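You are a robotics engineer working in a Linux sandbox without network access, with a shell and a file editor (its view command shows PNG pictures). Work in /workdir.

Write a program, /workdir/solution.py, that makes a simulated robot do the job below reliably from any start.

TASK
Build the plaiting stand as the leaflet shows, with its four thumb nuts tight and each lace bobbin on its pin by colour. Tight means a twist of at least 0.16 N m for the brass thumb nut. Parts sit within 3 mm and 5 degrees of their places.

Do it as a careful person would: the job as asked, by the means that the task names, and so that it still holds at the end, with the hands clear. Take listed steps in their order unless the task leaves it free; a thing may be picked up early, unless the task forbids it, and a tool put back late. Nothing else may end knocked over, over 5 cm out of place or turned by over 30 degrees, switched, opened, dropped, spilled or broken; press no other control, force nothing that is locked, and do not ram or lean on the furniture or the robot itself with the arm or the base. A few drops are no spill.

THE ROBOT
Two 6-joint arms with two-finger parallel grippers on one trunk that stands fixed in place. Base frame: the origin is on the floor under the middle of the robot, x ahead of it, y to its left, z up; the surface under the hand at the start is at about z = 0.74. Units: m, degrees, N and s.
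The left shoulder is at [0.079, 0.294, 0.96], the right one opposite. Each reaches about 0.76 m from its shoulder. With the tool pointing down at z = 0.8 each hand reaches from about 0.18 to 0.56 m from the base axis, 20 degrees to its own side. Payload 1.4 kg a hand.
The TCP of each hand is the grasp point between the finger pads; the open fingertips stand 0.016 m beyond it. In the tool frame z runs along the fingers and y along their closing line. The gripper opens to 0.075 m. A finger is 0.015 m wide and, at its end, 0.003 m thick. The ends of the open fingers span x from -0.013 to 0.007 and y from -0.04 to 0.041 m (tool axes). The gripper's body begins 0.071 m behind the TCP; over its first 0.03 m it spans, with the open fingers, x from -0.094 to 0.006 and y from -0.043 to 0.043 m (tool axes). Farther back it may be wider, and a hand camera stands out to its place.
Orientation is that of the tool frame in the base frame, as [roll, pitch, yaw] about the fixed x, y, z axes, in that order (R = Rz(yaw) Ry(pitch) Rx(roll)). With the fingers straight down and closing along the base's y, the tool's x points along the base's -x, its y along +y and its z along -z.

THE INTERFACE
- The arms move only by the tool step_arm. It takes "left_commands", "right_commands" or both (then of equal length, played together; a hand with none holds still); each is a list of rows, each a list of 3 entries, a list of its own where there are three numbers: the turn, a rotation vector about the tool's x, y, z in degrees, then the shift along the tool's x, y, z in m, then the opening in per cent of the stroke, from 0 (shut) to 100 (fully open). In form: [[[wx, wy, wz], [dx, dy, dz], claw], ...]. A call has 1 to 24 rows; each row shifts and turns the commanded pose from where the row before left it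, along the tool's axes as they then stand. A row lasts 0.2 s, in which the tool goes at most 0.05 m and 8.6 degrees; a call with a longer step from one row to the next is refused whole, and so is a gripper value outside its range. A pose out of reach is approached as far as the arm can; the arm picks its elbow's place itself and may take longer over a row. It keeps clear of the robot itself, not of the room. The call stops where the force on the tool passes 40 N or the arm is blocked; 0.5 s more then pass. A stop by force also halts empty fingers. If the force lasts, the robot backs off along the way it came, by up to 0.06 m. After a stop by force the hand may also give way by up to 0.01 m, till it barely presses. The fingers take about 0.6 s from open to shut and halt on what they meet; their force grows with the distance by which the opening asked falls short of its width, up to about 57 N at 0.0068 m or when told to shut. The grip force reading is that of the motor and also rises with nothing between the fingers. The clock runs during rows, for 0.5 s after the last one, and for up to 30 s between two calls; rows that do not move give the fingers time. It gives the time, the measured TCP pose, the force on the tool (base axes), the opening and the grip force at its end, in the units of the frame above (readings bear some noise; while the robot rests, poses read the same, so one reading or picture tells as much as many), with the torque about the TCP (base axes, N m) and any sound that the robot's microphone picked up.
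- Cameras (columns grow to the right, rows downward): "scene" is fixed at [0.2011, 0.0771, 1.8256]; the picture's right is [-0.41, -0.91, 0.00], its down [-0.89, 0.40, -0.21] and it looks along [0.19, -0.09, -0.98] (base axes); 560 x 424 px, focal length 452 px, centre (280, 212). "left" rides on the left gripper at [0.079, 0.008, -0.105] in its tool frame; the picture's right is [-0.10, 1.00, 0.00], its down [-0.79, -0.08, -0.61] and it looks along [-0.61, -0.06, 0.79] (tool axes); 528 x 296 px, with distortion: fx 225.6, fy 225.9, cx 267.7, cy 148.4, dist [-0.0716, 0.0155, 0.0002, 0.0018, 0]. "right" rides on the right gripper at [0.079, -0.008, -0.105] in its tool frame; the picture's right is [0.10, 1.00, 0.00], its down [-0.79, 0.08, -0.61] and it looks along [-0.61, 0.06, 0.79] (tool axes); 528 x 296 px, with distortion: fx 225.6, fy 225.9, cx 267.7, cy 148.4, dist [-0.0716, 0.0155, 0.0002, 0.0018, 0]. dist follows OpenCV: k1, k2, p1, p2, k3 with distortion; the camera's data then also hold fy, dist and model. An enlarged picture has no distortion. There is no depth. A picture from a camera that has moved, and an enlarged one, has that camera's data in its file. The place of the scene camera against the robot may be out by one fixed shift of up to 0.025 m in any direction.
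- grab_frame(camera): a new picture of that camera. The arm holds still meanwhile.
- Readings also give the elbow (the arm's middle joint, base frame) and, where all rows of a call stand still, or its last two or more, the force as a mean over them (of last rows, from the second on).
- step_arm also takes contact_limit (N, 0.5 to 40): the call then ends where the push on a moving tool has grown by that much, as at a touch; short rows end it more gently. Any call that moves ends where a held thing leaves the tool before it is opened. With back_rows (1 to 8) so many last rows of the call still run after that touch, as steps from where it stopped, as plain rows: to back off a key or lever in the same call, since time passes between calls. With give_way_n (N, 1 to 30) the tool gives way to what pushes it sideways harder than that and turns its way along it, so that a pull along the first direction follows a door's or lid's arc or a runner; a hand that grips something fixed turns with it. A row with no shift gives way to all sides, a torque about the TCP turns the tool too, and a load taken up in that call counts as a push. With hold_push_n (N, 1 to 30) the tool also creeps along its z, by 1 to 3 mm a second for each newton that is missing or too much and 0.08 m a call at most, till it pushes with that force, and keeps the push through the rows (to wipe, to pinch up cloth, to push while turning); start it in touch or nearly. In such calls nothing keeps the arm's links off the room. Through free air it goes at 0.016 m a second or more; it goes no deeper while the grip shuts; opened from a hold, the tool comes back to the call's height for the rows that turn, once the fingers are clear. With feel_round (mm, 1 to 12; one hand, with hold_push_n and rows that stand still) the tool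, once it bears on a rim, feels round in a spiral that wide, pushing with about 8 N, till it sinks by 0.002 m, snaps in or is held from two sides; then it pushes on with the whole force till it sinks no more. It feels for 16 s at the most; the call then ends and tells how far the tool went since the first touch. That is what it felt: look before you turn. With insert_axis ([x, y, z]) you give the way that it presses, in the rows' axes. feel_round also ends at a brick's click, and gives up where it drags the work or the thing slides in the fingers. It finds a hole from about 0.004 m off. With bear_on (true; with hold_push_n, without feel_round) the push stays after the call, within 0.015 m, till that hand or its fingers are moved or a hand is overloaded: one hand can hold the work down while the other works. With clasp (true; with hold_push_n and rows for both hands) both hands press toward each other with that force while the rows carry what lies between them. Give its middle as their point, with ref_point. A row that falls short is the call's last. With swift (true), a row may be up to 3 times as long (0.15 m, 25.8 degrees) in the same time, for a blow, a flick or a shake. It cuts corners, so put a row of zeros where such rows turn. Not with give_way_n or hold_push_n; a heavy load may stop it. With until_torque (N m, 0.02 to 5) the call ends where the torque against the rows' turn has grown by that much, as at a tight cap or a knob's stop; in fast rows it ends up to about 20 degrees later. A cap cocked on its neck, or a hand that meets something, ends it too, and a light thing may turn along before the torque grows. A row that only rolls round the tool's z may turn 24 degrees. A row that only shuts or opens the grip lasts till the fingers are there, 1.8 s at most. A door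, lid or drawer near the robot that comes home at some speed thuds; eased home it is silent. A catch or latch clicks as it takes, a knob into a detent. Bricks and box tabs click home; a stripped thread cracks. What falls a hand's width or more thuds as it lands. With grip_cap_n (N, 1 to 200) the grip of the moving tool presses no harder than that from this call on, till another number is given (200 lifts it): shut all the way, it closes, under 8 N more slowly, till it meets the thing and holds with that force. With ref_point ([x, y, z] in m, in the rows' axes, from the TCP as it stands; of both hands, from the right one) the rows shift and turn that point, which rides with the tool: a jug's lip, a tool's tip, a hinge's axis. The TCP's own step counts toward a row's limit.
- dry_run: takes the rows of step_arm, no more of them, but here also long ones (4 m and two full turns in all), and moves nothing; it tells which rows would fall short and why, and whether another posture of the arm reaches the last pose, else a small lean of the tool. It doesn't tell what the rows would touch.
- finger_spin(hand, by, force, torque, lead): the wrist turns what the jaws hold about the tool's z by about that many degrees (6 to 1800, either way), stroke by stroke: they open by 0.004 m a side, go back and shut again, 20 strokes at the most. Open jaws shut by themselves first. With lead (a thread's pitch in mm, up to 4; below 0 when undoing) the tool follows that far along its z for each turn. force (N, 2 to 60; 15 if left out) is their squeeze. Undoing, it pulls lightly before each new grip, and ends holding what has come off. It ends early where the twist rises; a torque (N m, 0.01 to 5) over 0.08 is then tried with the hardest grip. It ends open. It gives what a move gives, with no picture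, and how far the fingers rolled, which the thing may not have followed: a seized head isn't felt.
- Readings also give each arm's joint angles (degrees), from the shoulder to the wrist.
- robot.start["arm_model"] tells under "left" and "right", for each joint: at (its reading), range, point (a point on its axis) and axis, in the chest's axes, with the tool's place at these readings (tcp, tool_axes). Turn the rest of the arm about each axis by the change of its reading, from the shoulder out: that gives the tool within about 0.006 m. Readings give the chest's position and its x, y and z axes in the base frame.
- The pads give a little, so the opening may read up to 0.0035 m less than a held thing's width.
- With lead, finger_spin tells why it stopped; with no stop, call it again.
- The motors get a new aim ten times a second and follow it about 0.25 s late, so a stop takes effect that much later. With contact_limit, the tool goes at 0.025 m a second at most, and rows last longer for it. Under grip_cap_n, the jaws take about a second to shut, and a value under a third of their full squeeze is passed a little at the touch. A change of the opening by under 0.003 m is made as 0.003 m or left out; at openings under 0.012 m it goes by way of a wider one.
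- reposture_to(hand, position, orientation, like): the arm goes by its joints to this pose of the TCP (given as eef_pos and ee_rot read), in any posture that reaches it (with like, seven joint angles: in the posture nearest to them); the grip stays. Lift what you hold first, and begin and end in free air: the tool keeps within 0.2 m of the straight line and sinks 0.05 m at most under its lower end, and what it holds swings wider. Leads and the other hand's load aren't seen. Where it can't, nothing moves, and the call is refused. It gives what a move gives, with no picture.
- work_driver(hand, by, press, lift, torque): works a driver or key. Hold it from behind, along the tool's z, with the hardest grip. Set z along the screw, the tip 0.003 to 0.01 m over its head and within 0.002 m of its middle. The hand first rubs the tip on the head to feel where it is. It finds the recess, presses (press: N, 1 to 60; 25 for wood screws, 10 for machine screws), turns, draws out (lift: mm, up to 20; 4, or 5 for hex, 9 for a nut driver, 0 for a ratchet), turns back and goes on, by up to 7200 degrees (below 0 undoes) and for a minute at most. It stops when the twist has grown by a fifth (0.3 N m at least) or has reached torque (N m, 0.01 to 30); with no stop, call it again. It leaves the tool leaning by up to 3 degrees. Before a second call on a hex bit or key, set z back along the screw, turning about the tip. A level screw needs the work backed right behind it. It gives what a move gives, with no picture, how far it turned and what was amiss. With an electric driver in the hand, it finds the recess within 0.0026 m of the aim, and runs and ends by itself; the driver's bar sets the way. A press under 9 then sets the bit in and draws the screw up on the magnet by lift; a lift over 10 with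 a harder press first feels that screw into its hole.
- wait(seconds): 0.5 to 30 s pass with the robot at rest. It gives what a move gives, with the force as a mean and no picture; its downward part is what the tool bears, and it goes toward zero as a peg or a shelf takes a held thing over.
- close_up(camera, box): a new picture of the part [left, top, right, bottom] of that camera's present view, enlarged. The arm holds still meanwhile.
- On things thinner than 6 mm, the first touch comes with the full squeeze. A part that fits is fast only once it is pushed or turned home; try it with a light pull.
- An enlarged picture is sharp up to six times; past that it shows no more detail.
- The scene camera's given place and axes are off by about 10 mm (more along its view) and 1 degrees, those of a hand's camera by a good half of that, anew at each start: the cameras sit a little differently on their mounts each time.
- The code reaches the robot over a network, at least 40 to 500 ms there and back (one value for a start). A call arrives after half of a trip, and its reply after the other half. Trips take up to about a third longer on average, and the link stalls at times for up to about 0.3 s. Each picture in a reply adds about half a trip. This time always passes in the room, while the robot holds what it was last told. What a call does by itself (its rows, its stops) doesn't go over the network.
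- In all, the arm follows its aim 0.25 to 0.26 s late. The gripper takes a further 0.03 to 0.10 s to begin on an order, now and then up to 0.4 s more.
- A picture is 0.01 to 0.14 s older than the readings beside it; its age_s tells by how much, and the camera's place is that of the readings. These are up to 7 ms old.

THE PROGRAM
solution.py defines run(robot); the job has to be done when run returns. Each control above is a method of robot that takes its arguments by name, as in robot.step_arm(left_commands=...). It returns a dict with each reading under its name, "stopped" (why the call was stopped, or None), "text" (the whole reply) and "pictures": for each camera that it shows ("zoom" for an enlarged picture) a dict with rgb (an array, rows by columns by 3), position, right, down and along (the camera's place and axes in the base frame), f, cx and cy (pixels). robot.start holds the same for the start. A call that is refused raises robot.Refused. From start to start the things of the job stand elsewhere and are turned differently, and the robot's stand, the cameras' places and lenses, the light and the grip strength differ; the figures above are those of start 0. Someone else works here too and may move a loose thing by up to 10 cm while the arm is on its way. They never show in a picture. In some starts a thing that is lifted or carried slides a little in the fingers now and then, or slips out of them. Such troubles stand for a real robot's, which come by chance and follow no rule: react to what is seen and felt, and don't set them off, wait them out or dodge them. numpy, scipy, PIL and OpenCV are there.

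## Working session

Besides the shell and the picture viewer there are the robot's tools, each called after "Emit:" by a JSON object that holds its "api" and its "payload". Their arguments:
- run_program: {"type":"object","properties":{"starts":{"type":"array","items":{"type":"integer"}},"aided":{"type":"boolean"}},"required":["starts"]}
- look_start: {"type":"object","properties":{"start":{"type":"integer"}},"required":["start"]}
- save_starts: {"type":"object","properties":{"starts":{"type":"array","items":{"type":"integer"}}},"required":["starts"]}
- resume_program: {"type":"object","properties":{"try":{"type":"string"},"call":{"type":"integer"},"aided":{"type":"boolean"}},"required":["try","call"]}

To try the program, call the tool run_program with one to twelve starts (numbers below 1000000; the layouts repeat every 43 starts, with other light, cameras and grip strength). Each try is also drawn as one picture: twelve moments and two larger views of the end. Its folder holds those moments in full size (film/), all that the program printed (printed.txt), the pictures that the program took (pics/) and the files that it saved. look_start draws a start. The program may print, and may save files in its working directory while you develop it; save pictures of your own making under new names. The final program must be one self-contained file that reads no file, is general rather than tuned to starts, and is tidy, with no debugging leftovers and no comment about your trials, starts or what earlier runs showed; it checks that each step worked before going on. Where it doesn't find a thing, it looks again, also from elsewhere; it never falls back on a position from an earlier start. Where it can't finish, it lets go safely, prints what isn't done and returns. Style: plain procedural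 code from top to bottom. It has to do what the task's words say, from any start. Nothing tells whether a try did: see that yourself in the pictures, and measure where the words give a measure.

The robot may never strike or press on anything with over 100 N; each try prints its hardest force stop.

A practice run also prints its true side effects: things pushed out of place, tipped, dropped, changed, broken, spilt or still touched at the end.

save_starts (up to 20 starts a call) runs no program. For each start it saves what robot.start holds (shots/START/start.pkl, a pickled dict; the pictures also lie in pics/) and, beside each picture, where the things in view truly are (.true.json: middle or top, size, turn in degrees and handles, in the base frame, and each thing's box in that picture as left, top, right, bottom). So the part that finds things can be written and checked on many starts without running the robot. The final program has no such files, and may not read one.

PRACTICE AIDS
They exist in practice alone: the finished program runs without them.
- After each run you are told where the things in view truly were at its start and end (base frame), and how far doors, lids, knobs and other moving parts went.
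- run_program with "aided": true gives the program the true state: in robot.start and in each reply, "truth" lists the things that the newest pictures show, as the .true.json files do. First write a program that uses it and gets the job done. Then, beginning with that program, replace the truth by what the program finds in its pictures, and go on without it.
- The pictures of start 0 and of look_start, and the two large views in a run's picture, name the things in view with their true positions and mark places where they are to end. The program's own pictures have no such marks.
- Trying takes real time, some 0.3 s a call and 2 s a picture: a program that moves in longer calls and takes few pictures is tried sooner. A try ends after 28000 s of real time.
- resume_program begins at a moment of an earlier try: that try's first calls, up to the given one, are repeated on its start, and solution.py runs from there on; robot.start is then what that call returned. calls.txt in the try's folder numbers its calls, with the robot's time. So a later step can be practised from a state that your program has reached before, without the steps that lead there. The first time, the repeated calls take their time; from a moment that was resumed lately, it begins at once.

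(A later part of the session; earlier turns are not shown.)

```bash
cd /workdir/src; cat c_shapes.py d_world.py
```

```text
# ---------------------------------------------------------------- the gripper

TIP = np.array([7, 0, 16]) * MM    # midway between the fingertips' corners
FINGER = [(16, -6, 2.6), (-12, -32, 7.6), (-35, -60, 17.3), (-56, -94, 28), (-70, -94, 28)]   # z, far x, thickness


def gripper_blocks(opening):
    """Fingers and body, each as 2 x 2 x 2 corners in the tool frame, in mm."""
    blocks = [[[[(x, side * (opening / MM / 2 + y), z) for x in (7, far)] for y in (0, thick)]
               for z, far, thick in FINGER[i:i + 2]] for i in range(len(FINGER) - 1) for side in (1, -1)]
    return np.array(blocks + [[[[(x, y, z) for x in (7, -94)] for y in (-48, 48)] for z in (-66, -101)]])


@functools.lru_cache(None)
def gripper(opening):
    return sum((hull(block.reshape(8, 3)) for block in gripper_blocks(opening)), rod(32, -200, -101, -44))


@functools.lru_cache(None)
def gripper_balls(opening):
    """Balls (x, y, z, radius) that cover the hand and its camera."""
    balls = [(-44, 0, z, 34) for z in (-110, -135, -160, -185)] + [(x, 0, -118, 9) for x in (5, 20, 35, 50, 65)]
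    balls += [(86, y, -114, 19) for y in (-8, 8)]
    for block in gripper_blocks(opening):
        step = 4 if block[0, 0, 0, 2] > 0 else 10
        counts = [int(np.abs(np.diff(block, axis=k)).max() / step) + 2 for k in range(3)]
        a, b, c = (np.linspace([1, 0], [0, 1], n) for n in counts)
        lattice = np.einsum("ai,bj,ck,ijkd->abcd", a, b, c, block)
        skin = np.ones(counts, bool)
        skin[1:-1, 1:-1, 1:-1] = False
        balls += [(*p, 0) for p in lattice[skin]]
    return np.array(balls) * MM


def fingertips(opening):
    shape = []
    for side in (1, -1):
        corners = [(7, 12.0, -22), (7, 7.6, -11.6), (7, 2.6, 16), (7, 0.43, 16), (-6.2, 0.43, 16), (-20.1, 0.43, 0)]
        corners = [(x, side * (opening / MM / 2 + y), z) for x, y, z in corners]
        for a, b in zip(corners, corners[1:]):
            shape += edge(a, b, 1.0 if a[2] != b[2] else 4.0)
    return shape


# ---------------------------------------------------------------- the parts

TABLE_Z, BOARD_Z, FOOT_Z, TOP_Z = 0.740, 0.754, 0.7847, 0.8987
CORNERS = [(34, 34), (-34, 34), (-34, -34), (34, -34)]
PINS = [(72 * np.cos(a * DEG), 72 * np.sin(a * DEG)) for a in np.arange(22.5, 360, 45)]
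PIN_COLOURS = ["teal", "orange", "orange", "red", "red", "black", "black", "teal"]   # the label is at -x


def pin(r, tip, z0, z1, x=0, y=0, w=1.0):
    return rod(r, z0, z1 - 1.5, x, y, w=0.3 * w) + rod(tip, z0, z1, x, y, w=0) + ring(tip, z1, x, y, w=2 * w)


def leg(z=0.0, x=0, y=0):
    """A leg whose lower shoulder is at the height z."""
    shape = (box(9, 9, z, z + 100, x, y) + frame(8.9, 8.9, z + 100, x, y) + frame(9, 9, z, x, y)
             + pin(2.95, 2.05, z + 100, z + 124, x, y) + box(6, 6, z - 12.5, z, x, y))
    for a, b in itertools.product((8.9, -8.9), repeat=2):
        shape += edge((x + a, y + b, z), (x + a, y + b, z + 100), w=0.4)
    return shape


def tenon(z):
    return sum((edge((a, b, z), (a, b, z - 12.5)) for a, b in itertools.product((6, -6), repeat=2)), frame(6, 6, z - 12.5, w=0.5))


def bobbin():
    shape = rod(12.5, -14, 14, w=0.5) + rod(12.4, -17, 17, w=0)
    shape += ring(12.54, 17, w=0.4) + ring(13, 14.3) + ring(12.4, -14.2) + ring(13, -16.8, w=0.5)
    for end in (1, -1):
        shape += rod(12.8, *sorted((14.3 * end, 16.3 * end)), w=0)
        shape += ring(10.5, 17 * end) + ring(4.6, 17 * end) + ring(3.65, 17 * end, w=0.3)
    return shape


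def washer(r, bevel, hole, half):
    shape = rod(r, bevel - half, half - bevel, w=0.6) + rod(r - bevel, -half, half, w=0)
    for end in (1, -1):
        shape += ring(r, (half - bevel) * end, w=0.3) + ring(r - bevel, half * end) + ring(hole, half * end, w=1.5)
    return shape


BARE_FOOT = (frame(74.9, 74.9, 0, w=0.5) + box(75, 75, -30, 0) + pin(4, 2.84, 0, 30.2)
             + sum((frame(6.32, 6.32, 0, x, y) for x, y in CORNERS), []))
FOOT = BARE_FOOT + frame(8.1, 34.7, 0, -62.5)
LEGS = sum((leg(0, x, y) for x, y in CORNERS), [])
RACK_YS = (78, 26, -26, -78)
RACK = frame(16, 102.5, 14) + frame(16, 102.5, 0, w=0.4) + box(16, 102.5, 0, 14)
FULL_RACK = sum((leg(14, 0, y) for y in RACK_YS), RACK)
TABLE = box(900, 900, 0, TABLE_Z / MM)
BOARD = box(168, 363, -14, 0, -130, 226)
PEGS = sum((rod(5, 0, 4, -194, y, w=0) for y in (360, 413, 465, 517)), rod(6, 0, 4, -235, 107, w=0) + rod(6, 0, 4, -235, 184, w=0))
WALL = box(900, 50, 0, 900, 0, -490)
SLAB = box(125, 460, 845, 895, 42)    # the robot's own front
WEIGHT = washer(19, 0.55, 4.82, 6)
NUT = washer(10.5, 0.85, 3.9, 6)
BOBBIN = bobbin()
DISC = ring(83.1, 7, w=0.3) + ring(85.1, 5, w=0.3) + rod(85.1, -5, 5, w=0) + rod(83.1, -7, 7, w=0) + ring(26.15, 7)
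TOP = sum([ring(3.6, 7, x, y, w=2) for x, y in CORNERS] + [pin(3, 2, 7, 25, x, y) for x, y in PINS], DISC)
GUIDE = (ring(28, 10.5, w=0.4) + ring(29, 9.5, w=0.8) + ring(12, 10.2) + rod(29, 2.5, 9.5) + rod(28, 2.5, 10.5, w=0)
         + ring(29, 2.5, w=0.4) + rod(25.5, -8.5, 2.5, w=0.6) + ring(25.5, -8.5, w=0.3) + ring(12, -10.2)
         + rod(23.5, -10.5, 2.5, w=0))


def kind(name, count, shape, radius, half, width, grips, aside=0, raised=0, square=False, flips=False):
    """Sizes in mm. width is what the jaws hold, grips are heights of the fingertips over the middle,
    and raised is how high over the board the part is laid out."""
    return Record(name=name, count=count, shape=shape, radius=radius * MM, half=half * MM, width=width * MM,
                  grips=np.array(grips) * MM, aside=aside * MM, raised=raised * MM, square=square, flips=flips)


KINDS = {k.name: k for k in (
    kind("top", 1, TOP, 85, 7, 59.5, [-4], aside=54.8, raised=14, square=True),
    kind("leg", 4, leg(-55), 9, 69, 18, [0, 14, 28], square=True),
    kind("guide", 1, GUIDE, 29, 10.5, 58, [3.3]),
    kind("weight", 2, WEIGHT, 19, 6, 38, [-4.3, -1], flips=True),
    kind("bobbin", 8, BOBBIN, 12.9, 17, 25.5, [-5, 3], flips=True),
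    kind("nut", 4, NUT, 10.5, 6, 21, [-4.3, -1], flips=True))}


# ---------------------------------------------------------------- keeping clear of things

def things(*without):
    """Shapes and poses of all that stands about, without the given parts and what the hands hold."""
    gone = without + tuple(arm.part for arm in ARM.values())
    fixed = [(SLAB, np.eye(4))] + [(FOOT, S.foot)] * (S.foot is not None) + [(RACK, S.rack)] * (S.rack is not None)
    return fixed + [(p.kind.shape, p.T) for p in S.parts if not any(p is g for g in gone)]


def solids(*without):
    """The things' rods and boxes as arrays: axes, middles, half sizes and the radii round them."""
    R, middle, half, radius = [], [], [], []
    for shape, T in things(*without) + S.keep_off + [(TABLE, np.eye(4))]:
        for form, _, *a in shape:
            if form in ("rod", "box"):
                R.append(T[:3, :3])
                middle.append(act(T, (a[0], a[1], (a[2] + a[3]) / 2)))
                half.append((a[4:] if form == "box" else [0, 0]) + [(a[3] - a[2]) / 2])
                radius.append(a[4] if form == "rod" else 0)
    return [np.array(v, np.float32) for v in (R, middle, half, radius)]


def distances(world, P):
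    R, middle, half, radius = world
    q = np.abs((P.astype(np.float32) - middle[:, None]) @ R) - half[:, None]
    side = np.hypot(np.maximum(q[..., 0], 0), np.maximum(q[..., 1], 0)) + np.minimum(q[..., :2].max(2), 0) - radius[:, None]
    return np.hypot(np.maximum(side, 0), np.maximum(q[..., 2], 0)) + np.minimum(np.maximum(side, q[..., 2]), 0)


def clearance(world, balls):
    """The least room between the balls and the solids, as far as it is under 3 cm."""
    middle = balls[:, :3].mean(0)
    size = (np.linalg.norm(balls[:, :3] - middle, axis=1) + balls[:, 3]).max()
    near = distances(world, middle[None])[:, 0] < size + 0.03
    if not near.any():
        return 0.03
    return min(0.03, float((distances([v[near] for v in world], balls[:, :3]) - balls[:, 3]).min()))


def part_balls(k, T):
    rim = np.array([(np.cos(a), np.sin(a), 0) for a in np.arange(0, 360, 360 / (12 + k.radius // 0.004)) * DEG])
    P = [rim * k.radius * r + [0, 0, z] for r in (1, 0.6) for z in np.linspace(-k.half, k.half, int(k.half / 0.008) + 2)]
    return np.pad(act(T, np.vstack(P)), ((0, 0), (0, 1)))


def room_around(hand, T, world, opening, load=np.zeros((0, 4))):
    """The clearance of the hand at the pose T, of the balls it carries, and of its forearm."""
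    balls = np.vstack([gripper_balls(round(opening, 3)), load])
    balls[:, :3] = act(T, balls[:, :3])
    elbow, wrist, _ = chain(hand, chain_angles(hand, T))
    forearm = np.pad(np.linspace(wrist, elbow, 6), ((0, 0), (0, 1)), constant_values=0.045)
    return min(clearance(world, balls), clearance(world, forearm))


def within_reach(hand, T):
    """T, drawn toward the shoulder as far as the arm needs."""
    inward = -rz(bearing(hand, T[:3, 3]))[:, 0]
    drawn = (shift(*inward * d) @ T for d in np.arange(0, 0.3, 0.005))
    return next((X for X in drawn if room(hand, X) > 2), None)


def route(hand, start, goal, opening):
    """The lowest way up, across and down that stays clear of all things, as its three stretches."""
    arm, world = ARM[hand], solids()
    load = part_balls(arm.part.kind, arm.hold) if arm.part else np.zeros((0, 4))
    free = lambda T: room_around(hand, T, world, opening, load)
    ends = [min(free(T), 0.016) - 1.5 * MM for T in (start, goal)]
    best = -0.008, None
    for z in np.arange(min(start[2, 3], goal[2, 3]), max(start[2, 3], goal[2, 3], 0.95) + 0.15, 0.015):
        A, B = (T if z <= T[2, 3] else within_reach(hand, shift(z=z - T[2, 3]) @ T) for T in (start, goal))
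        if A is None or B is None:
            break
        spare = np.inf
        for path, need in ((swing(hand, A, B, 0.015), 0.016), (line(start, A, 0.01), ends[0]), (line(B, goal, 0.01), ends[1])):
            for T in path:
                if spare > best[0]:
                    spare = min(spare, free(T) - need)
        if spare > best[0]:
            best = spare, (A, B)
        if spare >= 0:
            break
    return best[1]


def travel(hand, goal, opening=None):
    """Takes the hand to the pose goal on a clear way."""
    arm, start = ARM[hand], tool(hand)
    opening = arm.opening if opening is None or arm.part else opening
    via = route(hand, start, goal, arm.gap if arm.part else max(opening, arm.gap))
    if via is None:
        raise Trouble(f"no clear way for the {hand} hand")
    A, B = via
    step = 0.025 if arm.part else 0.04
    ways = [[start] + line(start, A, 0.01), [A] + swing(hand, A, B, 0.01), [B] + line(B, goal, 0.01)]
    up, across, down = (eased(hand, way, step) if length(gap(way[0], way[-1])) > 1e-6 else [] for way in ways)
    if up and opening > arm.opening:
        stopped = drive(hand, up) or drive(hand, across + down + [goal], opening)
    else:
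        stopped = drive(hand, up + across + down + [goal], opening)
    if stopped or length(gap(tool(hand), goal)[:3]) > 0.015:
        raise Trouble(f"the {hand} hand did not get through")


def take_turn(hand):
    """Parks the other hand, so that this one has the table to itself."""
    other = OTHER[hand]
    rest = tool_pose([0.24, 0.385 * SIDE[other], 1.0], 0, 5)
    if length(gap(tool(other), rest)[:3]) > 0.02:
        travel(other, rest, STROKE)


# ---------------------------------------------------------------- looking at a place

def view_pose(hand, target, yaw, tilt, distance, rise=16.0):
    """A tool pose whose camera sees target from distance, rise degrees clear of the fingertips."""
    T = tool_pose(np.zeros(3), yaw, tilt)
    eye = T @ ARM[hand].mount
    ray = eye[:3, :3] @ [0, -np.sin(rise * DEG), np.cos(rise * DEG)]
    return shift(*(target - distance * ray - eye[:3, 3])) @ T


def go_and_see(target, distance, hands=tuple(SIDE), aside=0, slant=0, without=()):
    """Brings a camera to see target, as nearly as can be from the side and at the slant asked for."""
    world, cover, options = solids(), things(*without), []
    for hand, turned, tilt, farther in itertools.product(hands, range(-90, 91, 15), range(-10, 51, 10), (0, 0.03, 0.06, 0.1)):
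        T = view_pose(hand, target, bearing(hand, target) + turned, tilt, distance + farther)
        if room(hand, T) > 4:
            cost = abs(turned - aside) / 4 + abs(tilt - slant) + 300 * farther + 50 * length(target - ARM[hand].base)
            options.append((cost, hand, T))
    for _, hand, T in sorted(options, key=lambda o: o[0]):
        eye = Record(eye=T @ ARM[hand].mount)
        if unhidden(eye, target + grid(0.01, 0.01) + 3 * MM * UP, cover).mean() > 0.7:
            if room_around(hand, T, world, STROKE) > 0.02:
                take_turn(hand)
                travel(hand, T, STROKE)
                return hand
    raise Trouble("a place cannot be seen")
```

```bash
cd /workdir/src; cat g_grip.py j_job.py dbg.py build.py
```

```text
# ---------------------------------------------------------------- planning a grip

MARGIN = 5 * MM    # between an open finger and the part
HANDY = 45         # the cost of a move beyond which the part is better put down on the way


def grip_pose(k, tilt, height, side=1):
    """The tool's pose in the frame of a part that it holds with the fingers tilted."""
    R = tool_pose(np.zeros(3), 0, tilt)[:3, :3]
    corner, other_corner = R @ TIP, R @ (TIP - [13 * MM, 0, 0])
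    behind = np.interp(tilt, [-30, 0, 90], [6, 7.5, -7.5]) * MM
    return pose(R, [-behind - corner[0], side * k.aside, height - min(corner[2], other_corner[2])])


def turns(k, T):
    """The poses in which a part looks the same as at T."""
    return [T @ pose(rz(a)) for a in range(0, 360, 90 if k.square else 15)]


def like(k, T, model):
    """Of the poses in which a part looks the same as at T, the one nearest to model."""
    if k.flips and T[:3, 2] @ model[:3, 2] < 0:
        T = T @ pose(ry(180))
    spin = heading(model[:3, 0] @ T[:3, :3])
    return T @ pose(rz(90 * round(spin / 90) if k.square else spin))


def grips_for(k, start):
    """The cost, width and tool pose of each grip on a part; one that lies may also be held by its ends."""
    slope = 5 * round(lean(start) / 5)
    tilts = range(30, 136, 5) if is_lying(start) else range(-50 - slope, 81 + slope, 5)
    grips = [(abs(tilt - 10) / 3 + 4 * i, k.width, grip_pose(k, tilt, height, side))
             for tilt in tilts for i, height in enumerate(k.grips) for side in ((1, -1) if k.aside else (1,))]
    if is_lying(start) and k.flips:
        grips += [(40 + abs(tilt - 10) / 3 + 4 * i, 2 * k.half, pose(rx(90) @ ry(-90)) @ grip_pose(k, tilt, height))
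                  for tilt in range(-20, 41, 10) for i, height in enumerate((-4 * MM, 4.5 * MM))]
    return sorted(grips, key=lambda g: g[0])


def strain(hand, T, rise):
    """How awkward the tool pose T and the rise above it are for the arm; poses that have failed count as awkward."""
    low, high = (joints(hand, X) for X in (T, shift(z=rise) @ T))
    slack = np.min([low - LIMITS[:, 0], LIMITS[:, 1] - low, high - LIMITS[:, 0], LIMITS[:, 1] - high], 0)
    if slack.min() < 4:
        return np.inf
    misses = [gap(T, X) for X in S.failed if length(T[:3, 3] - X[:3, 3]) < 0.03]
    return (max(0, 14 - slack.min()) + max(0, 30 - slack[2]) / 3 + abs(low[4] - 90) / 6 + abs(low[5]) / 20
            + 20 * max(0, T[2, 2] + 0.6) + 12 * sum(length(d[3:]) < 22 * DEG for d in misses))


def easiest(hand, part, poses, grip, world, opening, rise):
    """Of the poses of a part, the one at which the hand can best hold and see it, and its cost."""
    best = np.inf, None
    for cost, P in sorted(((strain(hand, P @ grip, rise), P) for P in poses), key=lambda o: o[0]):
        if cost < best[0] and room_around(hand, P @ grip, world, opening) > 0.4 * MM:
            free = min(room_around(hand, shift(z=z) @ P @ grip, world, opening) for z in (5 * MM, 0.02))
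            if free > 2.5 * MM:
                lifted = shift(z=0.012) @ P
                seen = unhidden(Record(eye=lifted @ grip @ ARM[hand].mount), part_balls(part.kind, lifted)[::5, :3], things(part))
                best = min(best, (cost + 5 * max(0, 6.5 - free / MM) + 20 * (1 - seen.mean()), P), key=lambda b: b[0])
    return best


def plan_move(part, start, goal_sets, rise, limit=np.inf):
    """The best hand and grip to take a part from the pose start to one of the poses of the first set that allows it."""
    k, world, takes = part.kind, solids(part), {}
    starts = turns(k, start)
    if k.flips and is_lying(start):
        starts = [P for P in starts + turns(k, start @ pose(ry(180))) if part.face is None or P[:3, 2] @ part.face > 0]
    for goals in filter(None, goal_sets):
        best = None
        for n, ((cost, width, grip), hand) in enumerate(itertools.product(grips_for(k, start), SIDE)):
            bound, opening = best.cost if best else limit, min(width + 2 * MARGIN, STROKE)
            if cost >= bound or width != k.width and not is_lying(goals[0]):
                continue
            if n not in takes:
                takes[n] = easiest(hand, part, starts, grip, world, opening, 0.045)
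            here, P = takes[n]
            if cost + here < bound:
                there, Q = easiest(hand, part, goals, grip, world, opening, rise)
                if cost + here + there < bound:
                    best = Record(cost=cost + here + there, part=part, hand=hand, grip=grip, start=P, goal=Q,
                                  width=width, opening=opening)
        if best:
            log("plan", k.name, best.hand, "tilt", round(np.arctan2(best.grip[0, 2], -best.grip[2, 2]) / DEG), "cost", round(best.cost, 1), "yaws", round(heading(best.start[:3, 0])), round(heading(best.goal[:3, 0])), "lean", round(lean(best.start)), round(lean(best.goal)), "width", best.width)  #DBG
            return best
    return None


# ---------------------------------------------------------------- picking up

def check_neighbours(part, pic):
    """Follows the loose parts that the picture should show, and forgets those that are gone."""
    for other in [p for p in S.parts if p.seat is None and p is not part and p.kind.radius < 0.05 and not p.kind.square]:
        cover, rim = things(other), part_balls(other.kind, other.T)[:, :3]
        if inside(pic, pixels(pic, rim), 8).all() and unhidden(pic, rim + 2 * MM * UP, cover + pic.hands).mean() > 0.9:
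            T, share = measure(other.kind, other.T, pic, cover, 0.008)
            if share < 0.4:
                log("   gone:", other.kind.name, other.T[:3, 3], share)  #DBG
                forget(other)
            elif share > 0.6 and length(T[:3, 3] - other.T[:3, 3]) > 3 * MM:
                other.T = T


def inspect(plan):
    """Measures the part from just above its grip. Returns whether the plan still holds."""
    part, k, hand = plan.part, plan.part.kind, plan.hand
    take_turn(hand)
    S.failed.append(plan.start @ plan.grip)
    travel(hand, shift(z=0.04) @ plan.start @ plan.grip, plan.opening)
    count, wide = len(S.parts), snap(hand, plan.start[:3, 3], 0.3)
    close = snap(hand, plan.start[:3, 3], close_width(k))
    T, share = measure(k, plan.start, close, things(part), 0.012)
    T = like(k, T, plan.start)
    log("inspect", k.name, round(share, 2), (gap(T, plan.start) / np.repeat([MM, DEG], 3)).round(1))  #DBG
    show("inspect_" + k.name, [wide, close], [(k.shape, T)], things(part))  #DBG
    if share < (0.62 if k.name == "top" else 0.45):
        forget(part)
    else:
        S.failed.pop()
        tint = tint_of(k, T, close, things(part))
        part.T, part.tint = T, part.tint if tint is None else tint
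    check_neighbours(part, wide)
    moved = gap(T, plan.start)
    plan.start = T
    if len(S.parts) < count:
        search([k for k in KINDS.values() if missing(k)], part.T[:3, 3], rounds=0)
        return False
    roomy = room(hand, T @ plan.grip) > 2 and room_around(hand, T @ plan.grip, solids(part), plan.opening) > 0
    return length(moved[:3]) < (0.015 if roomy else 4 * MM) and length(moved[3:]) < (10 if roomy else 4) * DEG


def squared(k, hold, grip):
    """The part's pose in the tool as the closed jaws centre and align it."""
    planned = inv(grip)
    d = gap(hold, planned)
    return nudge(planned, d * [1, 0, 1, 0, 1, 0])


def take(plan):
    """Grips the part and lifts it clear."""
    k, hand, arm = plan.part.kind, plan.hand, ARM[plan.hand]
    goal = plan.start @ plan.grip
    S.failed.append(goal)
    if glide(hand, shift(z=0.012) @ goal, 0.012) or settle(hand, shift(z=0.012) @ goal, 2 * MM, 3 * MM) > 4 * MM or glide(hand, goal, 0.004):
        raise Trouble(f"the way to the {k.name} is blocked")
    settle(hand, goal, 1.2 * MM, 1.0 * MM, 3)
    before = tool(hand)
    log("   at grip", (gap(before, goal) / np.repeat([MM, DEG], 3)).round(1))  #DBG
    if before[2, 3] - goal[2, 3] > 5 * MM:
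        raise Trouble(f"the fingers do not get round the {k.name}")
    stand_still(hand, 1, 0.0)
    log("   closed", arm.gap, S.reply[hand + "_grip_force"], (gap(tool(hand), before) / np.repeat([MM, DEG], 3)).round(1))  #DBG
    if abs(arm.gap + 1.5 * MM - plan.width) > 3.5 * MM:
        stand_still(hand, 1, plan.opening)
        raise Trouble(f"the {k.name} is not between the fingers")
    S.failed.pop()
    arm.part, arm.plan, arm.held = plan.part, plan, arm.gap
    arm.hold = squared(k, inv(tool(hand)) @ plan.start, plan.grip)
    glide(hand, shift(z=0.03) @ tool(hand), 0.006)


# ---------------------------------------------------------------- the job

def colour_of(bobbin):
    bobbins = of_kind("bobbin")
    _, pins = linear_sum_assignment([[hue_gap(b.tint, c) for c in PIN_COLOURS] for b in bobbins])
    return next(PIN_COLOURS[n] for b, n in zip(bobbins, pins) if b is bobbin)


def parts_for(seat):
    return [p for p in loose(seat.kind.name) if seat.colour is None or colour_of(p) == seat.colour]


def part_on(seat):
    return next((p for p in seated() if p.seat is seat), None)


def is_done(seat):
    part = part_on(seat)
    return part is not None and (not seat.rest or part.tight)


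def choose(seat):
    """The best plan for bringing a part to the seat, and whether it leads there directly."""
    if missing(seat.kind) and (S.dropped is not None or not parts_for(seat)):
        search([seat.kind], S.dropped)
        S.dropped = None
    if not parts_for(seat):
        raise Trouble(f"a {seat.kind.name} is not to be found")
    best = None
    for part in parts_for(seat):
        if (lean(part.T) < 35 or seat.kind.name == "leg") and not is_upside_down(part):
            best = plan_seating(part, part.T, seat, best.cost if best else np.inf) or best
    if best is None or best.cost > HANDY:
        for plan in filter(None, (plan_relay(part, seat) for part in parts_for(seat))):
            if best is None or plan.cost < best.cost - 10:
                return plan, False
    if best is None:
        raise Trouble(f"no way is open to take a {seat.kind.name}")
    return best, True


def fetch(seat):
    """One move of a part: onto the seat, or to a place from where it can be taken there."""
    plan, direct = choose(seat)
    if direct and seat.kind.name == "top":
        view_before_top(plan, seat)
    if inspect(plan) and any(p is plan.part for p in parts_for(seat)):
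        take(plan)
        if direct:
            set_down(plan, seat)
        else:
            put_down(plan.hand, plan.goal)


def free_hands():
    """Leaves both hands empty: a held part goes back to where it came from, a lost one is noted."""
    for hand, arm in ARM.items():
        if arm.part and holds(hand):
            try:
                put_down(hand, arm.plan.start)
            except Trouble as trouble:
                print("Putting back:", trouble)
        if arm.part and not holds(hand):
            lose(arm.part, in_hand(hand)[:3, 3])
            arm.part = None
        if not arm.part and arm.opening < 5 * MM:
            arm.aim = arm.read.copy()
            stand_still(hand, 1, arm.gap + 2 * MARGIN)


def work_on(seat):
    """Fills the seat, beginning anew where a step does not work."""
    deadline = S.reply["time_s"] + 900
    for _ in range(12):
        if S.reply["time_s"] > deadline:
            break
        if overtime(): break  #DBG
        try:
            if part_on(seat) is None:
                fetch(seat)
            if part_on(seat) and seat.rest:
                checkpoint("placed_nut")  #DBG
                tighten(part_on(seat))
            if is_done(seat):
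                checkpoint("set_" + seat.kind.name)  #DBG
                return
        except (Trouble, S.robot.Refused) as trouble:
            print("Trying again:", trouble)
            log("TROUBLE", trouble)  #DBG
            checkpoint("trouble")  #DBG
            free_hands()
    raise Trouble(f"a {seat.kind.name} could not be fitted")


def open_seats():
    """The seats still to be filled, in the leaflet's order; among those of one step the far ones come first."""
    steps = [s.kind.name for s in SEATS]
    far = lambda s: min(length(place_of(s)[:2, 3] - arm.base[:2]) for arm in ARM.values())
    return sorted((s for s in SEATS if not is_done(s)), key=lambda s: (steps.index(s.kind.name), s.p[2], -far(s)))


def check_stand():
    """Looks once more at the parts on the top; those that are not on their seats count as lost."""
    centre = np.r_[S.foot[:2, 3], TOP_Z]
    hand = go_and_see(centre + 0.035 * UP, 0.24, slant=10)
    view_stand(hand, centre, 3.0)
    parts = [p for p in seated() if p.kind.name in ("guide", "bobbin")]
    for part in [p for p in parts if not is_in_place(p, snap(hand, p.T[:3, 3], close_width(p.kind)))]:
        confirm(part)


def build():
    """Fills all seats and checks the result, taking up again what has come off meanwhile."""
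    for _ in range(3):
        while open_seats():
            work_on(open_seats()[0])
        try:
            return check_stand()
        except Trouble as trouble:
            print("Trying again:", trouble)
    raise Trouble("the finished stand does not pass its check")


def withdraw():
    """Lets go of what the hands hold and parks them."""
    for step in (free_hands, lambda: take_turn("left"), lambda: take_turn("right")):
        try:
            step()
        except (Trouble, S.robot.Refused) as trouble:
            print("While withdrawing:", trouble)


def run(robot):
    robot = Counted(robot)  #DBG
    if restore(robot.robot): return resume()  #DBG
    begin(robot)
    try:
        calibrate()
        survey()
        checkpoint("survey")  #DBG
        build()
        print("The stand is built.")
    except (Trouble, robot.Refused) as trouble:
        print("Stopped:", trouble)
        print("Not done:", ", ".join(" ".join(filter(None, (s.colour, s.kind.name))) for s in SEATS if not is_done(s)))
    withdraw()
import os, pickle, time  #DBG
np.set_printoptions(precision=4, suppress=True, linewidth=200)  #DBG
SHOWN = [0]  #DBG
def log(*a):  #DBG
    with open("log.txt", "a") as f: print(*a, file=f)  #DBG
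def overlay(pic, items, others=(), scale=1):  #DBG
    im = cv2.resize(np.clip(pic.img, 0, 255).astype(np.uint8), None, fx=scale, fy=scale, interpolation=cv2.INTER_CUBIC)  #DBG
    for k, (m, T) in enumerate(items):  #DBG
        rest = [it for j, it in enumerate(items) if j != k]  #DBG
        for u, v in visible(m, T, pic, 5, rest + list(others) + pic.hands)[1]:  #DBG
            cv2.circle(im, (int(((u + .5) * scale - .5) * 16), int(((v + .5) * scale - .5) * 16)), 8, [(0, 255, 255), (255, 0, 255), (0, 255, 0)][k % 3], -1, cv2.LINE_AA, 4)  #DBG
    return im  #DBG
def show(tag, pics, items, others=()):  #DBG
    os.makedirs("dbg", exist_ok=True); SHOWN[0] += 1  #DBG
    cv2.imwrite(f"dbg/{SHOWN[0]:03d}_{tag}.jpg", np.hstack([overlay(p, items, others) for p in pics])[..., ::-1], [cv2.IMWRITE_JPEG_QUALITY, 90])  #DBG
    pickle.dump(dict(pics=[{**vars(p), "img": p.img.astype(np.uint8), "fields": {}} for p in pics], items=items, others=list(others)), open(f"dbg/{SHOWN[0]:03d}_{tag}.pkl", "wb"))  #DBG
    log(f"   [{SHOWN[0]:03d}_{tag} t={S.reply['time_s']}]")  #DBG
T_START = time.time(); WALL_CAP = 6300  #DBG
def overtime(): return time.time() - T_START > WALL_CAP  #DBG
class Counted:  #DBG
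    def __init__(self, robot, n=0): self.robot, self.n, self.start, self.Refused = robot, n, robot.start, robot.Refused  #DBG
    def __getattr__(self, name):  #DBG
        def call(**k):  #DBG
            self.n += 1; return getattr(self.robot, name)(**k)  #DBG
        return call  #DBG
def checkpoint(name):  #DBG
    os.makedirs("ck", exist_ok=True); note(S.robot.wait(seconds=0.5))  #DBG
    keep = {k: v for k, v in vars(S).items() if k not in ("robot", "pics")}  #DBG
    pickle.dump((keep, ARM), open(f"ck/{S.robot.n}_{name}.pkl", "wb")); log(f"== checkpoint {name}: call {S.robot.n} t={S.reply['time_s']} wall={time.strftime('%H:%M:%S')} cpu={time.process_time():.0f}")  #DBG
def restore(robot):  #DBG
    if "arm_model" in robot.start and robot.start["time_s"] == 0: return False  #DBG
    import glob  #DBG
    for f in sorted(glob.glob("/workdir/runs/*/ck/*.pkl"), key=os.path.getmtime, reverse=True):  #DBG
        keep, arms = pickle.load(open(f, "rb"))  #DBG
        if abs(keep["reply"]["time_s"] - robot.start["time_s"]) < 0.35 and np.allclose([keep["reply"][h + "_eef_pos"] for h in SIDE], [robot.start[h + "_eef_pos"] for h in SIDE], atol=4e-3):  #DBG
            vars(S).update(keep); ARM.update(arms); S.robot = Counted(robot, int(os.path.basename(f).split("_")[0])); S.dropped = None if S.dropped is False else S.dropped; S.failed = getattr(S, "failed", []); S.keep_off = [(WALL + BOARD + PEGS, S.rack)]  #DBG
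            for p in S.parts:  #DBG
                p.kind = KINDS[p.kind.name]; p.tight = getattr(p, "tight", False)  #DBG
                if p.seat: p.seat = next(s for s in SEATS if s.kind is p.kind and np.allclose(s.p, p.seat.p))  #DBG
            note(robot.start); log("restored", f, [np.subtract(keep["reply"][h + "_eef_pos"], robot.start[h + "_eef_pos"]) / MM for h in SIDE]); return True  #DBG
    raise RuntimeError("no checkpoint for this moment")  #DBG
def resume():  #DBG
    for hand, arm in ARM.items():  #DBG
        if arm.part and holds(hand):  #DBG
            try: set_down(arm.plan, open_seats()[0])  #DBG
            except Trouble as t: log("TROUBLE", t)  #DBG
    free_hands()  #DBG
    try: build(); print("The stand is built.")  #DBG
    except Trouble as t: print("Stopped:", t)  #DBG
    withdraw()  #DBG
import sys,glob,os
os.chdir('/workdir/src')
files=sorted(glob.glob('[a-z]_*.py'))
final='final' in sys.argv
src=''.join(open(f).read() for f in files)
extra=[a for a in sys.argv[1:] if a.endswith('.py')]
if final: src=''.join(l for l in src.splitlines(True) if '#DBG' not in l)
else: src+='\n\n'+open('dbg.py').read()+''.join('\n\n'+open(e).read() for e in extra)
compile(src,'solution.py','exec')
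open('/workdir/solution.py','w').write(src)
if not final: open('/workdir/dev/sol.py','w').write(src)
print(len(src.splitlines()),'lines')
```

```bash
cd /workdir/src; cat h_place.py i_nuts.py
```

```text
# ---------------------------------------------------------------- measuring the stand and the held part

def seat_for(name, x, y, z, lead, rest=0, colour=None):
    """A part's place in the foot's frame. Over that place it engages at the height lead and slides down to rest."""
    return Record(kind=KINDS[name], p=np.array([x, y, z]) * MM, lead=lead * MM, rest=rest * MM, colour=colour)


STUDS = sum((pin(2.95, 2.05, 114, 124, x, y) for x, y in CORNERS), [])
SEATS = ([seat_for("weight", 0, 0, z + 6, 30.2 - z) for z in (0, 12)]
         + [seat_for("leg", x, y, 55, 14) for x, y in CORNERS]
         + [seat_for("top", 0, 0, 107, 24)]
         + [seat_for("nut", x, y, 120, 10, rest=6) for x, y in CORNERS]
         + [seat_for("guide", 0, 0, 111.5, 13)]
         + [seat_for("bobbin", x, y, 131, 18, colour=c) for (x, y), c in zip(PINS, PIN_COLOURS)])


def seated():
    return [p for p in S.parts if p.seat]


def place_of(seat):
    return S.foot @ shift(*seat.p)


def in_hand(hand):
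    return tool(hand) @ ARM[hand].hold


def stand_shape():
    """The storey of the stand that is being built, in the foot's frame."""
    upper = [p for p in seated() if p.seat.p[2] > 0.1]
    return sum((shifted(p.kind.shape, p.seat.p) for p in upper or seated()), STUDS if upper else FOOT)


def loose_things():
    held = [(arm.part.kind.shape, in_hand(hand)) for hand, arm in ARM.items() if arm.part]
    return held + [(p.kind.shape, p.T) for p in S.parts if not p.seat and all(p is not arm.part for arm in ARM.values())]


def move_stand(T):
    S.foot = T
    for p in seated():
        p.T = place_of(p.seat)


def fit_stand(pic, doubt):
    """Measures anew where the stand is; doubt is how far it may be off, in mm. Returns whether it was seen."""
    shape, cover = stand_shape(), loose_things()
    known = S.foot if doubt < 2 else pose(rz(heading(S.foot[:3, 0])), [*S.foot[:2, 3], FOOT_Z])
    T, share = locate(shape, known, [pic], doubt * np.array([1, 1, 0.5, 0.1, 0.1, 0.4]), 3 * doubt * MM, cover)
    log("   stand", doubt, round(share, 2), round(share_shown(shape, T, pic, cover), 2), (gap(T, S.foot) / np.repeat([MM, DEG], 3)).round(2))  #DBG
    show("stand", [pic], [(shape, T)], cover)  #DBG
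    seen = share > 0.48 and share_shown(shape, T, pic, cover) > 0.15
    if seen:
        move_stand(T)
    return seen


def seek_stand(pic):
    """Looks for the stand in a wide picture, as far round as it may have been moved."""
    shape, cover, shifts, found = stand_shape(), loose_things(), grid(0.125, 0.005), []
    for yaw in range(-44, 45, 4):
        T = pose(rz(heading(S.foot[:3, 0]) + yaw), [*S.foot[:2, 3], FOOT_Z])
        scores = scan(shape, T, pic, shifts, 3.0, spacing=9)
        found.append((scores.max(), shift(*shifts[scores.argmax()]) @ T))
    fits = [fit(shape, T, [pic], [10, 10, 2, 0.4, 0.4, 4], (10, 7, 5, 3, 2, 2), cover) for _, T in sorted(found, key=lambda f: -f[0])[:6]]
    T, share = max(fits, key=lambda f: f[1])
    log("   seek stand", round(share, 2), (gap(T, S.foot) / np.repeat([MM, DEG], 3)).round(1))  #DBG
    show("seek", [pic], [(shape, T)], cover)  #DBG
    seen = share > 0.62 and share_shown(shape, T, pic, cover) > 0.35
    if seen:
        move_stand(T)
    return seen


def view_stand(hand, at, doubt):
    """Measures the stand in a picture round the point at, and returns that picture."""
    pic = snap(hand, at, 0.27)
    if fit_stand(pic, doubt) or fit_stand(pic, 4.0):
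        return pic
    seek_stand(snap(hand, at, 0.6))
    raise Trouble("the stand is not where it was")


def view_hold(hand):
    """Measures anew how the part sits between the fingers, in which it may have slid."""
    arm, T, cover = ARM[hand], tool(hand), things()
    k, held = arm.part.kind, in_hand(hand)
    shape, focus = (k.shape + tenon(-55), act(held, -0.045 * UP)) if k.name == "leg" else (k.shape, held[:3, 3])
    pic = snap(hand, focus, 0.085 + 2.2 * k.radius)
    seen, share = locate(shape, held, [pic], [1.2, 0.5, 1.2, 0.5, 0.8, 0.5], 0.007, cover, T[:3, :3])
    if share < 0.5 and k.name != "leg":
        slid = [nudge(held, np.array([0, 0, -z * MM, 0, 0, a * DEG])) for z in (2, 5, 8, 11) for a in (-4, 0, 4)[not k.square:2 + k.square]]
        fits = [fit(shape, X, [pic], [2, 0.7, 2, 1.5, 3, 3], (10, 7, 5, 4, 3, 2, 2), cover, T[:3, :3]) for X in slid]
        seen, share = max([(seen, share)] + [f for f in fits if f[1] > 0.58], key=lambda f: f[1])
    log("   hold", round(share, 2), round(share_shown(shape, seen, pic, things()), 2), (gap(inv(T) @ seen, arm.hold) / np.repeat([MM, DEG], 3)).round(2))  #DBG
    show("hold", [pic], [(shape, seen)], things())  #DBG
    if share > 0.5 or length(gap(seen, held)[:3]) < 1.5 * MM:
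        arm.hold = inv(T) @ seen


def mouth_of(k, T):
    return act(T, -k.half * UP)


def miss_of(hand, seat):
    """From the seat to the held part, at the part's lower end."""
    return mouth_of(seat.kind, in_hand(hand)) - mouth_of(seat.kind, place_of(seat))


def is_in_place(part, pic, height=0.0):
    """Whether the picture shows the part on its seat, or that much above it."""
    k, T, cover = part.kind, shift(z=height) @ place_of(part.seat), things(part)
    seen, share = locate(k.shape, T, [pic], [0.7, 0.7, 3, 1, 1, 2], 3 * MM, cover)
    miss = gap(seen, T)
    log("   in place?", k.name, round(share, 2), round(share_shown(k.shape, T, pic, cover), 2), (miss / np.repeat([MM, DEG], 3)).round(1))  #DBG
    show("placed", [pic], [(k.shape, seen)], cover)  #DBG
    return share > 0.5 and length(miss[:2]) < 2.5 * MM and abs(miss[2]) < 2.5 * MM


# ---------------------------------------------------------------- setting a part on the stand

RUN_UP = np.array([0.6, 1.0, 1.2, 1.2, 1.2, 1.0])   # degrees from which each joint comes in
OFFSETS = grid(6 * MM, 0.3 * MM)                    # where the seat may be, from where it is seen


def over(hand, seat, turned, d):
    """The tool pose that puts the held part at the offset d from its seat."""
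    return shift(*d) @ place_of(seat) @ turned @ inv(ARM[hand].hold)


def land(hand, goal, beyond=()):
    """Comes down to the pose goal and beyond, each joint from its own side, so that friction acts alike every time."""
    way = np.where(joints(hand, goal) > joints(hand, shift(z=0.01) @ goal), 1, -1)
    way[[0, 4, 5]] = 1
    steps = [(13, 1), (13, 1), (10.5, 0.7), (8, 0.4), (6, 0.15), (4, 0), (2, 0), (0, 0)] + [(-z, 0) for z in beyond]
    path = [forward(hand, joints(hand, shift(z=z * MM) @ goal) - k * way * RUN_UP) for z, k in steps]
    if drive(hand, [shift(z=7 * MM) @ tool(hand)] + path, free=False):
        raise Trouble(f"the {hand} hand is blocked")


def likely_offset(hand, seat, blocked):
    """Where the seat most likely is, given the misses at which the part came down on its rim.

    One camera tells least about the distance along its line of sight; the height of the rim tells more."""
    ray = mouth_of(seat.kind, in_hand(hand)) - camera(hand)[:3, 3]
    ahead = ray[:2] / length(ray[:2])
    along, across = OFFSETS[:, :2] @ ahead, OFFSETS[:, :2] @ [ahead[1], -ahead[0]]
    slope = length(ray[:2]) / max(-ray[2], 0.02)
    height = np.median([miss[2] for miss in blocked]) - seat.lead + 0.4 * MM
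    chance = 1 / (1 + (along / (2.5 * MM)) ** 2 + (across / MM) ** 2) ** 2
    chance /= 1 + ((along + slope * height) / (slope * MM + 0.7 * MM)) ** 2
    for miss in blocked:
        chance *= 1 - 0.7 * np.exp(-(np.linalg.norm(OFFSETS - miss * [1, 1, 0], axis=1) / (1.1 * MM)) ** 4)
    side = int(len(OFFSETS) ** 0.5)
    return OFFSETS[cv2.GaussianBlur(chance.reshape(side, side), (0, 0), 2.5).argmax()]


def sink(hand, seat, drift):
    """Lowers the engaged part for as long as it follows. Returns how high over its seat it stays."""
    while True:
        height = miss_of(hand, seat)[2]
        goal = nudge(shift(z=-min(height + 3 * MM, 0.011)) @ tool(hand), -drift)
        drive(hand, line(tool(hand), goal, 0.003), free=False)
        left = miss_of(hand, seat)[2]
        log("   sink", (miss_of(hand, seat) / MM).round(1), S.reply[hand + "_force"])  #DBG
        if left < 1.5 * MM or left > height - 1.5 * MM:
            return left


def on_thread(hand, seat):
    """Whether the held nut is seen where its stud's thread begins."""
    miss, ray = miss_of(hand, seat) - seat.rest * UP, in_hand(hand)[:3, 3] - camera(hand)[:3, 3]
    along = miss @ ray / length(ray)
    log("      thread", round(along / MM, 1), round(length(miss - along * ray / length(ray)) / MM, 1))  #DBG
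    return abs(along) < 3.3 * MM and length(miss - along * ray / length(ray)) < 1.3 * MM


def view_before_top(plan, seat):
    """The held top hides the stand, so the stand is measured beforehand, from where the hand is going to be."""
    goal = shift(z=seat.lead + 0.01) @ plan.goal @ plan.grip
    take_turn(plan.hand)
    travel(plan.hand, shift(z=0.01) @ goal, plan.opening)
    land(plan.hand, goal)
    view_stand(plan.hand, place_of(seat)[:3, 3] - 0.02 * UP, 3.0)


def engage(hand, seat, turned):
    """Brings the held part onto its pin or into its hole, going round again where it comes down beside it."""
    arm, hides, mouth = ARM[hand], seat.kind.name == "top", mouth_of(seat.kind, place_of(seat))
    travel(hand, over(hand, seat, turned, (seat.lead + 0.02) * UP))
    goal = over(hand, seat, turned, (seat.lead + 0.01) * UP)
    land(hand, goal)
    drift, offset, blocked = gap(tool(hand), goal), np.zeros(3), []
    if not hides:
        view_stand(hand, mouth, 3.0)
    view_hold(hand)
    checkpoint("hover_" + seat.kind.name)  #DBG
    for attempt in range(10):
        goal = over(hand, seat, turned, seat.lead * UP + offset)
        land(hand, nudge(goal, -drift), (2, 4.5, 7, 9))
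        log("   attempt", attempt, (miss_of(hand, seat) / MM - seat.lead / MM * UP).round(1), "offset", (offset / MM).round(1), "drift", (drift / np.repeat([MM, DEG], 3)).round(1), S.reply[hand + "_force"], S.reply["time_s"])  #DBG
        rim = max((miss[2] for miss in blocked), default=seat.lead)
        if not seat.rest and miss_of(hand, seat)[2] < rim - 0.8 * MM and sink(hand, seat, drift) < rim - 6 * MM:
            return True
        drift[:2] += 0.4 * gap(tool(hand), goal)[:2]
        if not hides:
            view_stand(hand, mouth, 1.0)
        slid = miss_of(hand, seat)[2] - seat.lead
        if slid > 3 * MM:
            arm.hold = inv(tool(hand)) @ shift(z=-slid) @ in_hand(hand)
        view_hold(hand)
        miss = miss_of(hand, seat)
        log("      seen", (miss / MM - seat.lead / MM * UP).round(1))  #DBG
        if seat.rest and on_thread(hand, seat):
            return True
        blocked = [b for b in blocked if abs(b[2] - miss[2]) < 3 * MM] + [miss]
        if seat.rest and len(blocked) > 1 and miss[2] < 0.4 * seat.rest:
            arm.part.face = -UP
            return False
        offset = likely_offset(hand, seat, blocked)
    return False


def let_go(hand):
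    """Takes the load off the arm, opens the fingers and lifts them."""
    arm = ARM[hand]
    drive(hand, [tool(hand)], free=False)
    stand_still(hand, 1, arm.plan.opening)
    arm.part = None
    glide(hand, shift(z=0.04) @ tool(hand), 0.008)


def lose(part, near):
    forget(part)
    S.dropped = np.array([*near[:2], BOARD_Z])


def confirm(part, hand=None, height=0.0):
    """Checks that the part is on its seat: from where the hand is, and if in doubt from elsewhere."""
    p = part.T[:3, 3]
    if hand and is_in_place(part, view_stand(hand, p, 2.0), height):
        return
    for aside in (0, 45, -45):
        hand = go_and_see(p + part.kind.half * UP, 0.17, aside=aside, slant=15, without=(part,))
        if is_in_place(part, view_stand(hand, p, 3.0), height):
            return
    lose(part, p)
    raise Trouble(f"the {part.kind.name} is not on its seat")


def set_down(plan, seat):
    """Sets the held part on its seat, with another turn of the hand where it does not go in."""
    part, hand, arm = plan.part, plan.hand, ARM[plan.hand]
    for _ in range(2):
        goal = easiest(hand, part, turns(part.kind, place_of(seat)), plan.grip, solids(), plan.opening, seat.lead + 0.02)[1]
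        if goal is None or is_upside_down(part):
            break
        try:
            if engage(hand, seat, inv(place_of(seat)) @ goal):
                let_go(hand)
                part.seat, part.T = seat, place_of(seat)
                return confirm(part, hand, seat.rest)
            S.failed.append(goal @ plan.grip)
        except Trouble as trouble:
            if not (arm.part and holds(hand)):
                raise
            print("Trying again:", trouble)
        glide(hand, shift(z=0.02) @ tool(hand))
    raise Trouble(f"the {part.kind.name} does not go onto its seat")


# ---------------------------------------------------------------- putting a part down for a new grip

def put_down(hand, T):
    """Puts the held part down at the pose T, feeling round it where the part rests too high."""
    arm = ARM[hand]
    part, goal = arm.part, T @ inv(arm.hold)
    travel(hand, shift(z=0.03) @ goal)
    for d in sorted(grid(4 * MM, 2 * MM), key=length):
        land(hand, shift(*d) @ shift(z=0.01) @ goal, (3, 6, 9, 11, 13))
        if tool(hand)[2, 3] < goal[2, 3] + 6 * MM:
            break
    part.T = in_hand(hand)
    if part.face is not None:
        part.face = part.T[:3, 2] * np.sign(part.face @ arm.plan.start[:3, 2])
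    if not part.kind.square:
        R = rz(heading(T[:3, 2])) @ ry(90) if is_lying(T) else np.eye(3)
        part.T = pose(R, part.T[:3, 3] + (rest_height(part.kind, R) - rest_height(part.kind, T)) * UP)
    let_go(hand)


def free_spots(part):
    """Places on the board with room all round, the handiest first."""
    k, world, spots = part.kind, solids(part), []
    board = act(S.rack, grid(0.4, 0.02) + [-0.13, 0.226, 0])
    inner = np.abs(act(inv(S.rack), board) - [-0.13, 0.226, 0]) < [0.138, 0.333, 1]
    high = [v[world[1][:, 2] + world[2][:, 2] > BOARD_Z + MM] for v in world]
    for p in sorted(board[inner.all(1)], key=lambda p: length(p[:2] - [0.33, 0])):
        if p[0] > 0.25 and distances(high, p[None] + 2 * MM * UP).min() > max(k.radius, k.half) + 0.025:
            spots += [p] * all(length(p - q) > 0.05 for q in spots)
    return spots


def plan_seating(part, start, seat, limit):
    return plan_move(part, start, [turns(part.kind, place_of(seat))], seat.lead + 0.02, limit)


def plan_relay(part, seat):
    """A move that leaves the part better placed for its seat: upright if that can be done, else lying."""
    k, spots = part.kind, free_spots(part)
    tips = heading([k.half, k.radius])    # the slope from which the part no longer falls back upright
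    poses = lambda places, slope, yaws: [pose(R, p + rest_height(k, R) * UP) for p in places for R in (rz(a) @ ry(slope) for a in yaws)]
    if is_upside_down(part):
        return plan_move(part, part.T, [poses(spots[:4], -slope, range(-45, 46, 15)) for slope in (90, 80, 72)], 0.04)
    goal_sets = []
    if k.radius > k.half / 2:
        handy = (p for p in spots[:12] if plan_seating(part, shift(*p + k.half * UP), seat, HANDY - 5))
        handy = list(itertools.islice(handy, 4))
        goal_sets = [poses(handy, 0.325 * n * tips, range(0, 360, 15)) for n in (0, 1, -1, 2, -2)]
    if is_lying(part.T):
        goal_sets += [poses(spots[:4], 90, range(-45, 46, 15)), poses(spots[:4], 90, range(0, 360, 15))]
    return plan_move(part, part.T, goal_sets, 0.04)


# ---------------------------------------------------------------- tightening the thumb nuts

NUT_OPENING = 0.035
SNUG, TIGHT = 0.15, 0.28    # N m as read, which includes the wrist's friction


def round_nut(nut, grip, yaw):
    return pose(rz(yaw), nut.T[:3, 3]) @ grip


def plan_strokes(nut):
    """The hand, grip and yaws of the widest clockwise stroke round a nut."""
    world, best = solids(nut), None
    for tilt, hand in itertools.product(range(15, 56, 5), sorted(SIDE, key=lambda h: length(nut.T[:3, 3] - ARM[h].base))):
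        grip = shift(-3 * MM) @ grip_pose(nut.kind, tilt, -1.5 * MM)

        def possible(yaw):
            T = round_nut(nut, grip, yaw)
            return (min(room(hand, T), room(hand, shift(z=0.02) @ T)) > 7 and joints(hand, T)[2] > 42
                    and room_around(hand, T, world, NUT_OPENING) > 3 * MM)

        if best and best.worth >= 120 - tilt:
            break
        for usable, yaws in itertools.groupby(bearing(hand, nut.T[:3, 3]) + np.arange(80, -81, -5), possible):
            yaws = list(yaws)
            worth = min(yaws[0] - yaws[-1], 120) - tilt
            if usable and len(yaws) > 4 and (best is None or worth > best.worth):
                spare = max(0, (yaws[0] - yaws[-1] - 120) / 2)
                best = Record(worth=worth, hand=hand, grip=grip, first=yaws[0] - spare, last=yaws[-1] + spare)
                best.tilt = tilt  #DBG
    if best is None:
        raise Trouble("a thumb nut is out of reach for turning")
    log("strokes", best.hand, best.tilt, round(best.first), round(best.last))  #DBG
    return best


def arc(nut, plan, first, last, down=0.0):
    poses = [shift(z=-down) @ round_nut(nut, plan.grip, yaw) for yaw in np.linspace(first, last, 25)]
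    return eased(plan.hand, poses, 0.047)


def twist(hand):
    """The torque by which the nut resists a clockwise turn."""
    return S.reply[hand + "_moment"][2]


def stroke(nut, plan, down):
    """Grips the nut and turns it, in small steps once it resists. Returns the yaw reached and whether it is tight."""
    hand, arm = plan.hand, ARM[plan.hand]
    stopped = drive(hand, arc(nut, plan, plan.first, plan.last, down), 0.0, free=False, until_torque=SNUG)
    yaw = plan.first - (plan.first - heading(-tool(hand)[:3, 0]) + 30) % 360 + 30
    log("   stroke", round(yaw), (np.r_[gap(tool(hand), round_nut(nut, plan.grip, yaw))[:3] @ rz(yaw)] / MM).round(1), S.reply[hand + "_force"], twist(hand), arm.gap, S.reply["time_s"])  #DBG
    twists = []
    while stopped and yaw > plan.last + 3 and arm.gap > 0.015 and (len(twists) < 5 or max(twists[-2:]) > 0.1):
        yaw -= 3
        drive(hand, [round_nut(nut, plan.grip, yaw)], free=False)
        twists.append(twist(hand))
        log("      step", round(yaw), twists[-1], arm.gap)  #DBG
        if len(twists) > 1 and min(twists[-2:]) > TIGHT - 0.04 and twists[-1] > TIGHT:
            return yaw, True
    if not 0.015 < arm.gap < 0.024:
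        raise Trouble("the nut is not between the fingers")
    return yaw, False


def tighten(nut):
    """Runs the nut down its stud and tightens it, stroke by stroke."""
    plan = plan_strokes(nut)
    hand, start = plan.hand, lambda: round_nut(nut, plan.grip, plan.first)
    take_turn(hand)
    travel(hand, shift(z=0.03) @ start(), NUT_OPENING)
    view_stand(hand, nut.T[:3, 3], 3.0)
    glide(hand, start(), 0.005)
    for n in range(int(5000 / (plan.first - plan.last))):
        if n % 4 == 1:
            view_stand(hand, nut.T[:3, 3], 3.0)
        settle(hand, start(), 2.5 * MM, 2 * MM, 2)
        yaw, tight = stroke(nut, plan, 2 * MM if n < 4 else 0.0)
        if tight:
            drive(hand, [round_nut(nut, plan.grip, yaw + 6)], free=False)
            stand_still(hand, 1, NUT_OPENING)
            glide(hand, shift(z=0.04) @ tool(hand), 0.008)
            confirm(nut, hand)
            nut.tight = True
            return
        drive(hand, arc(nut, plan, yaw, plan.first), NUT_OPENING)
    raise Trouble("a thumb nut turns without getting tight")
```

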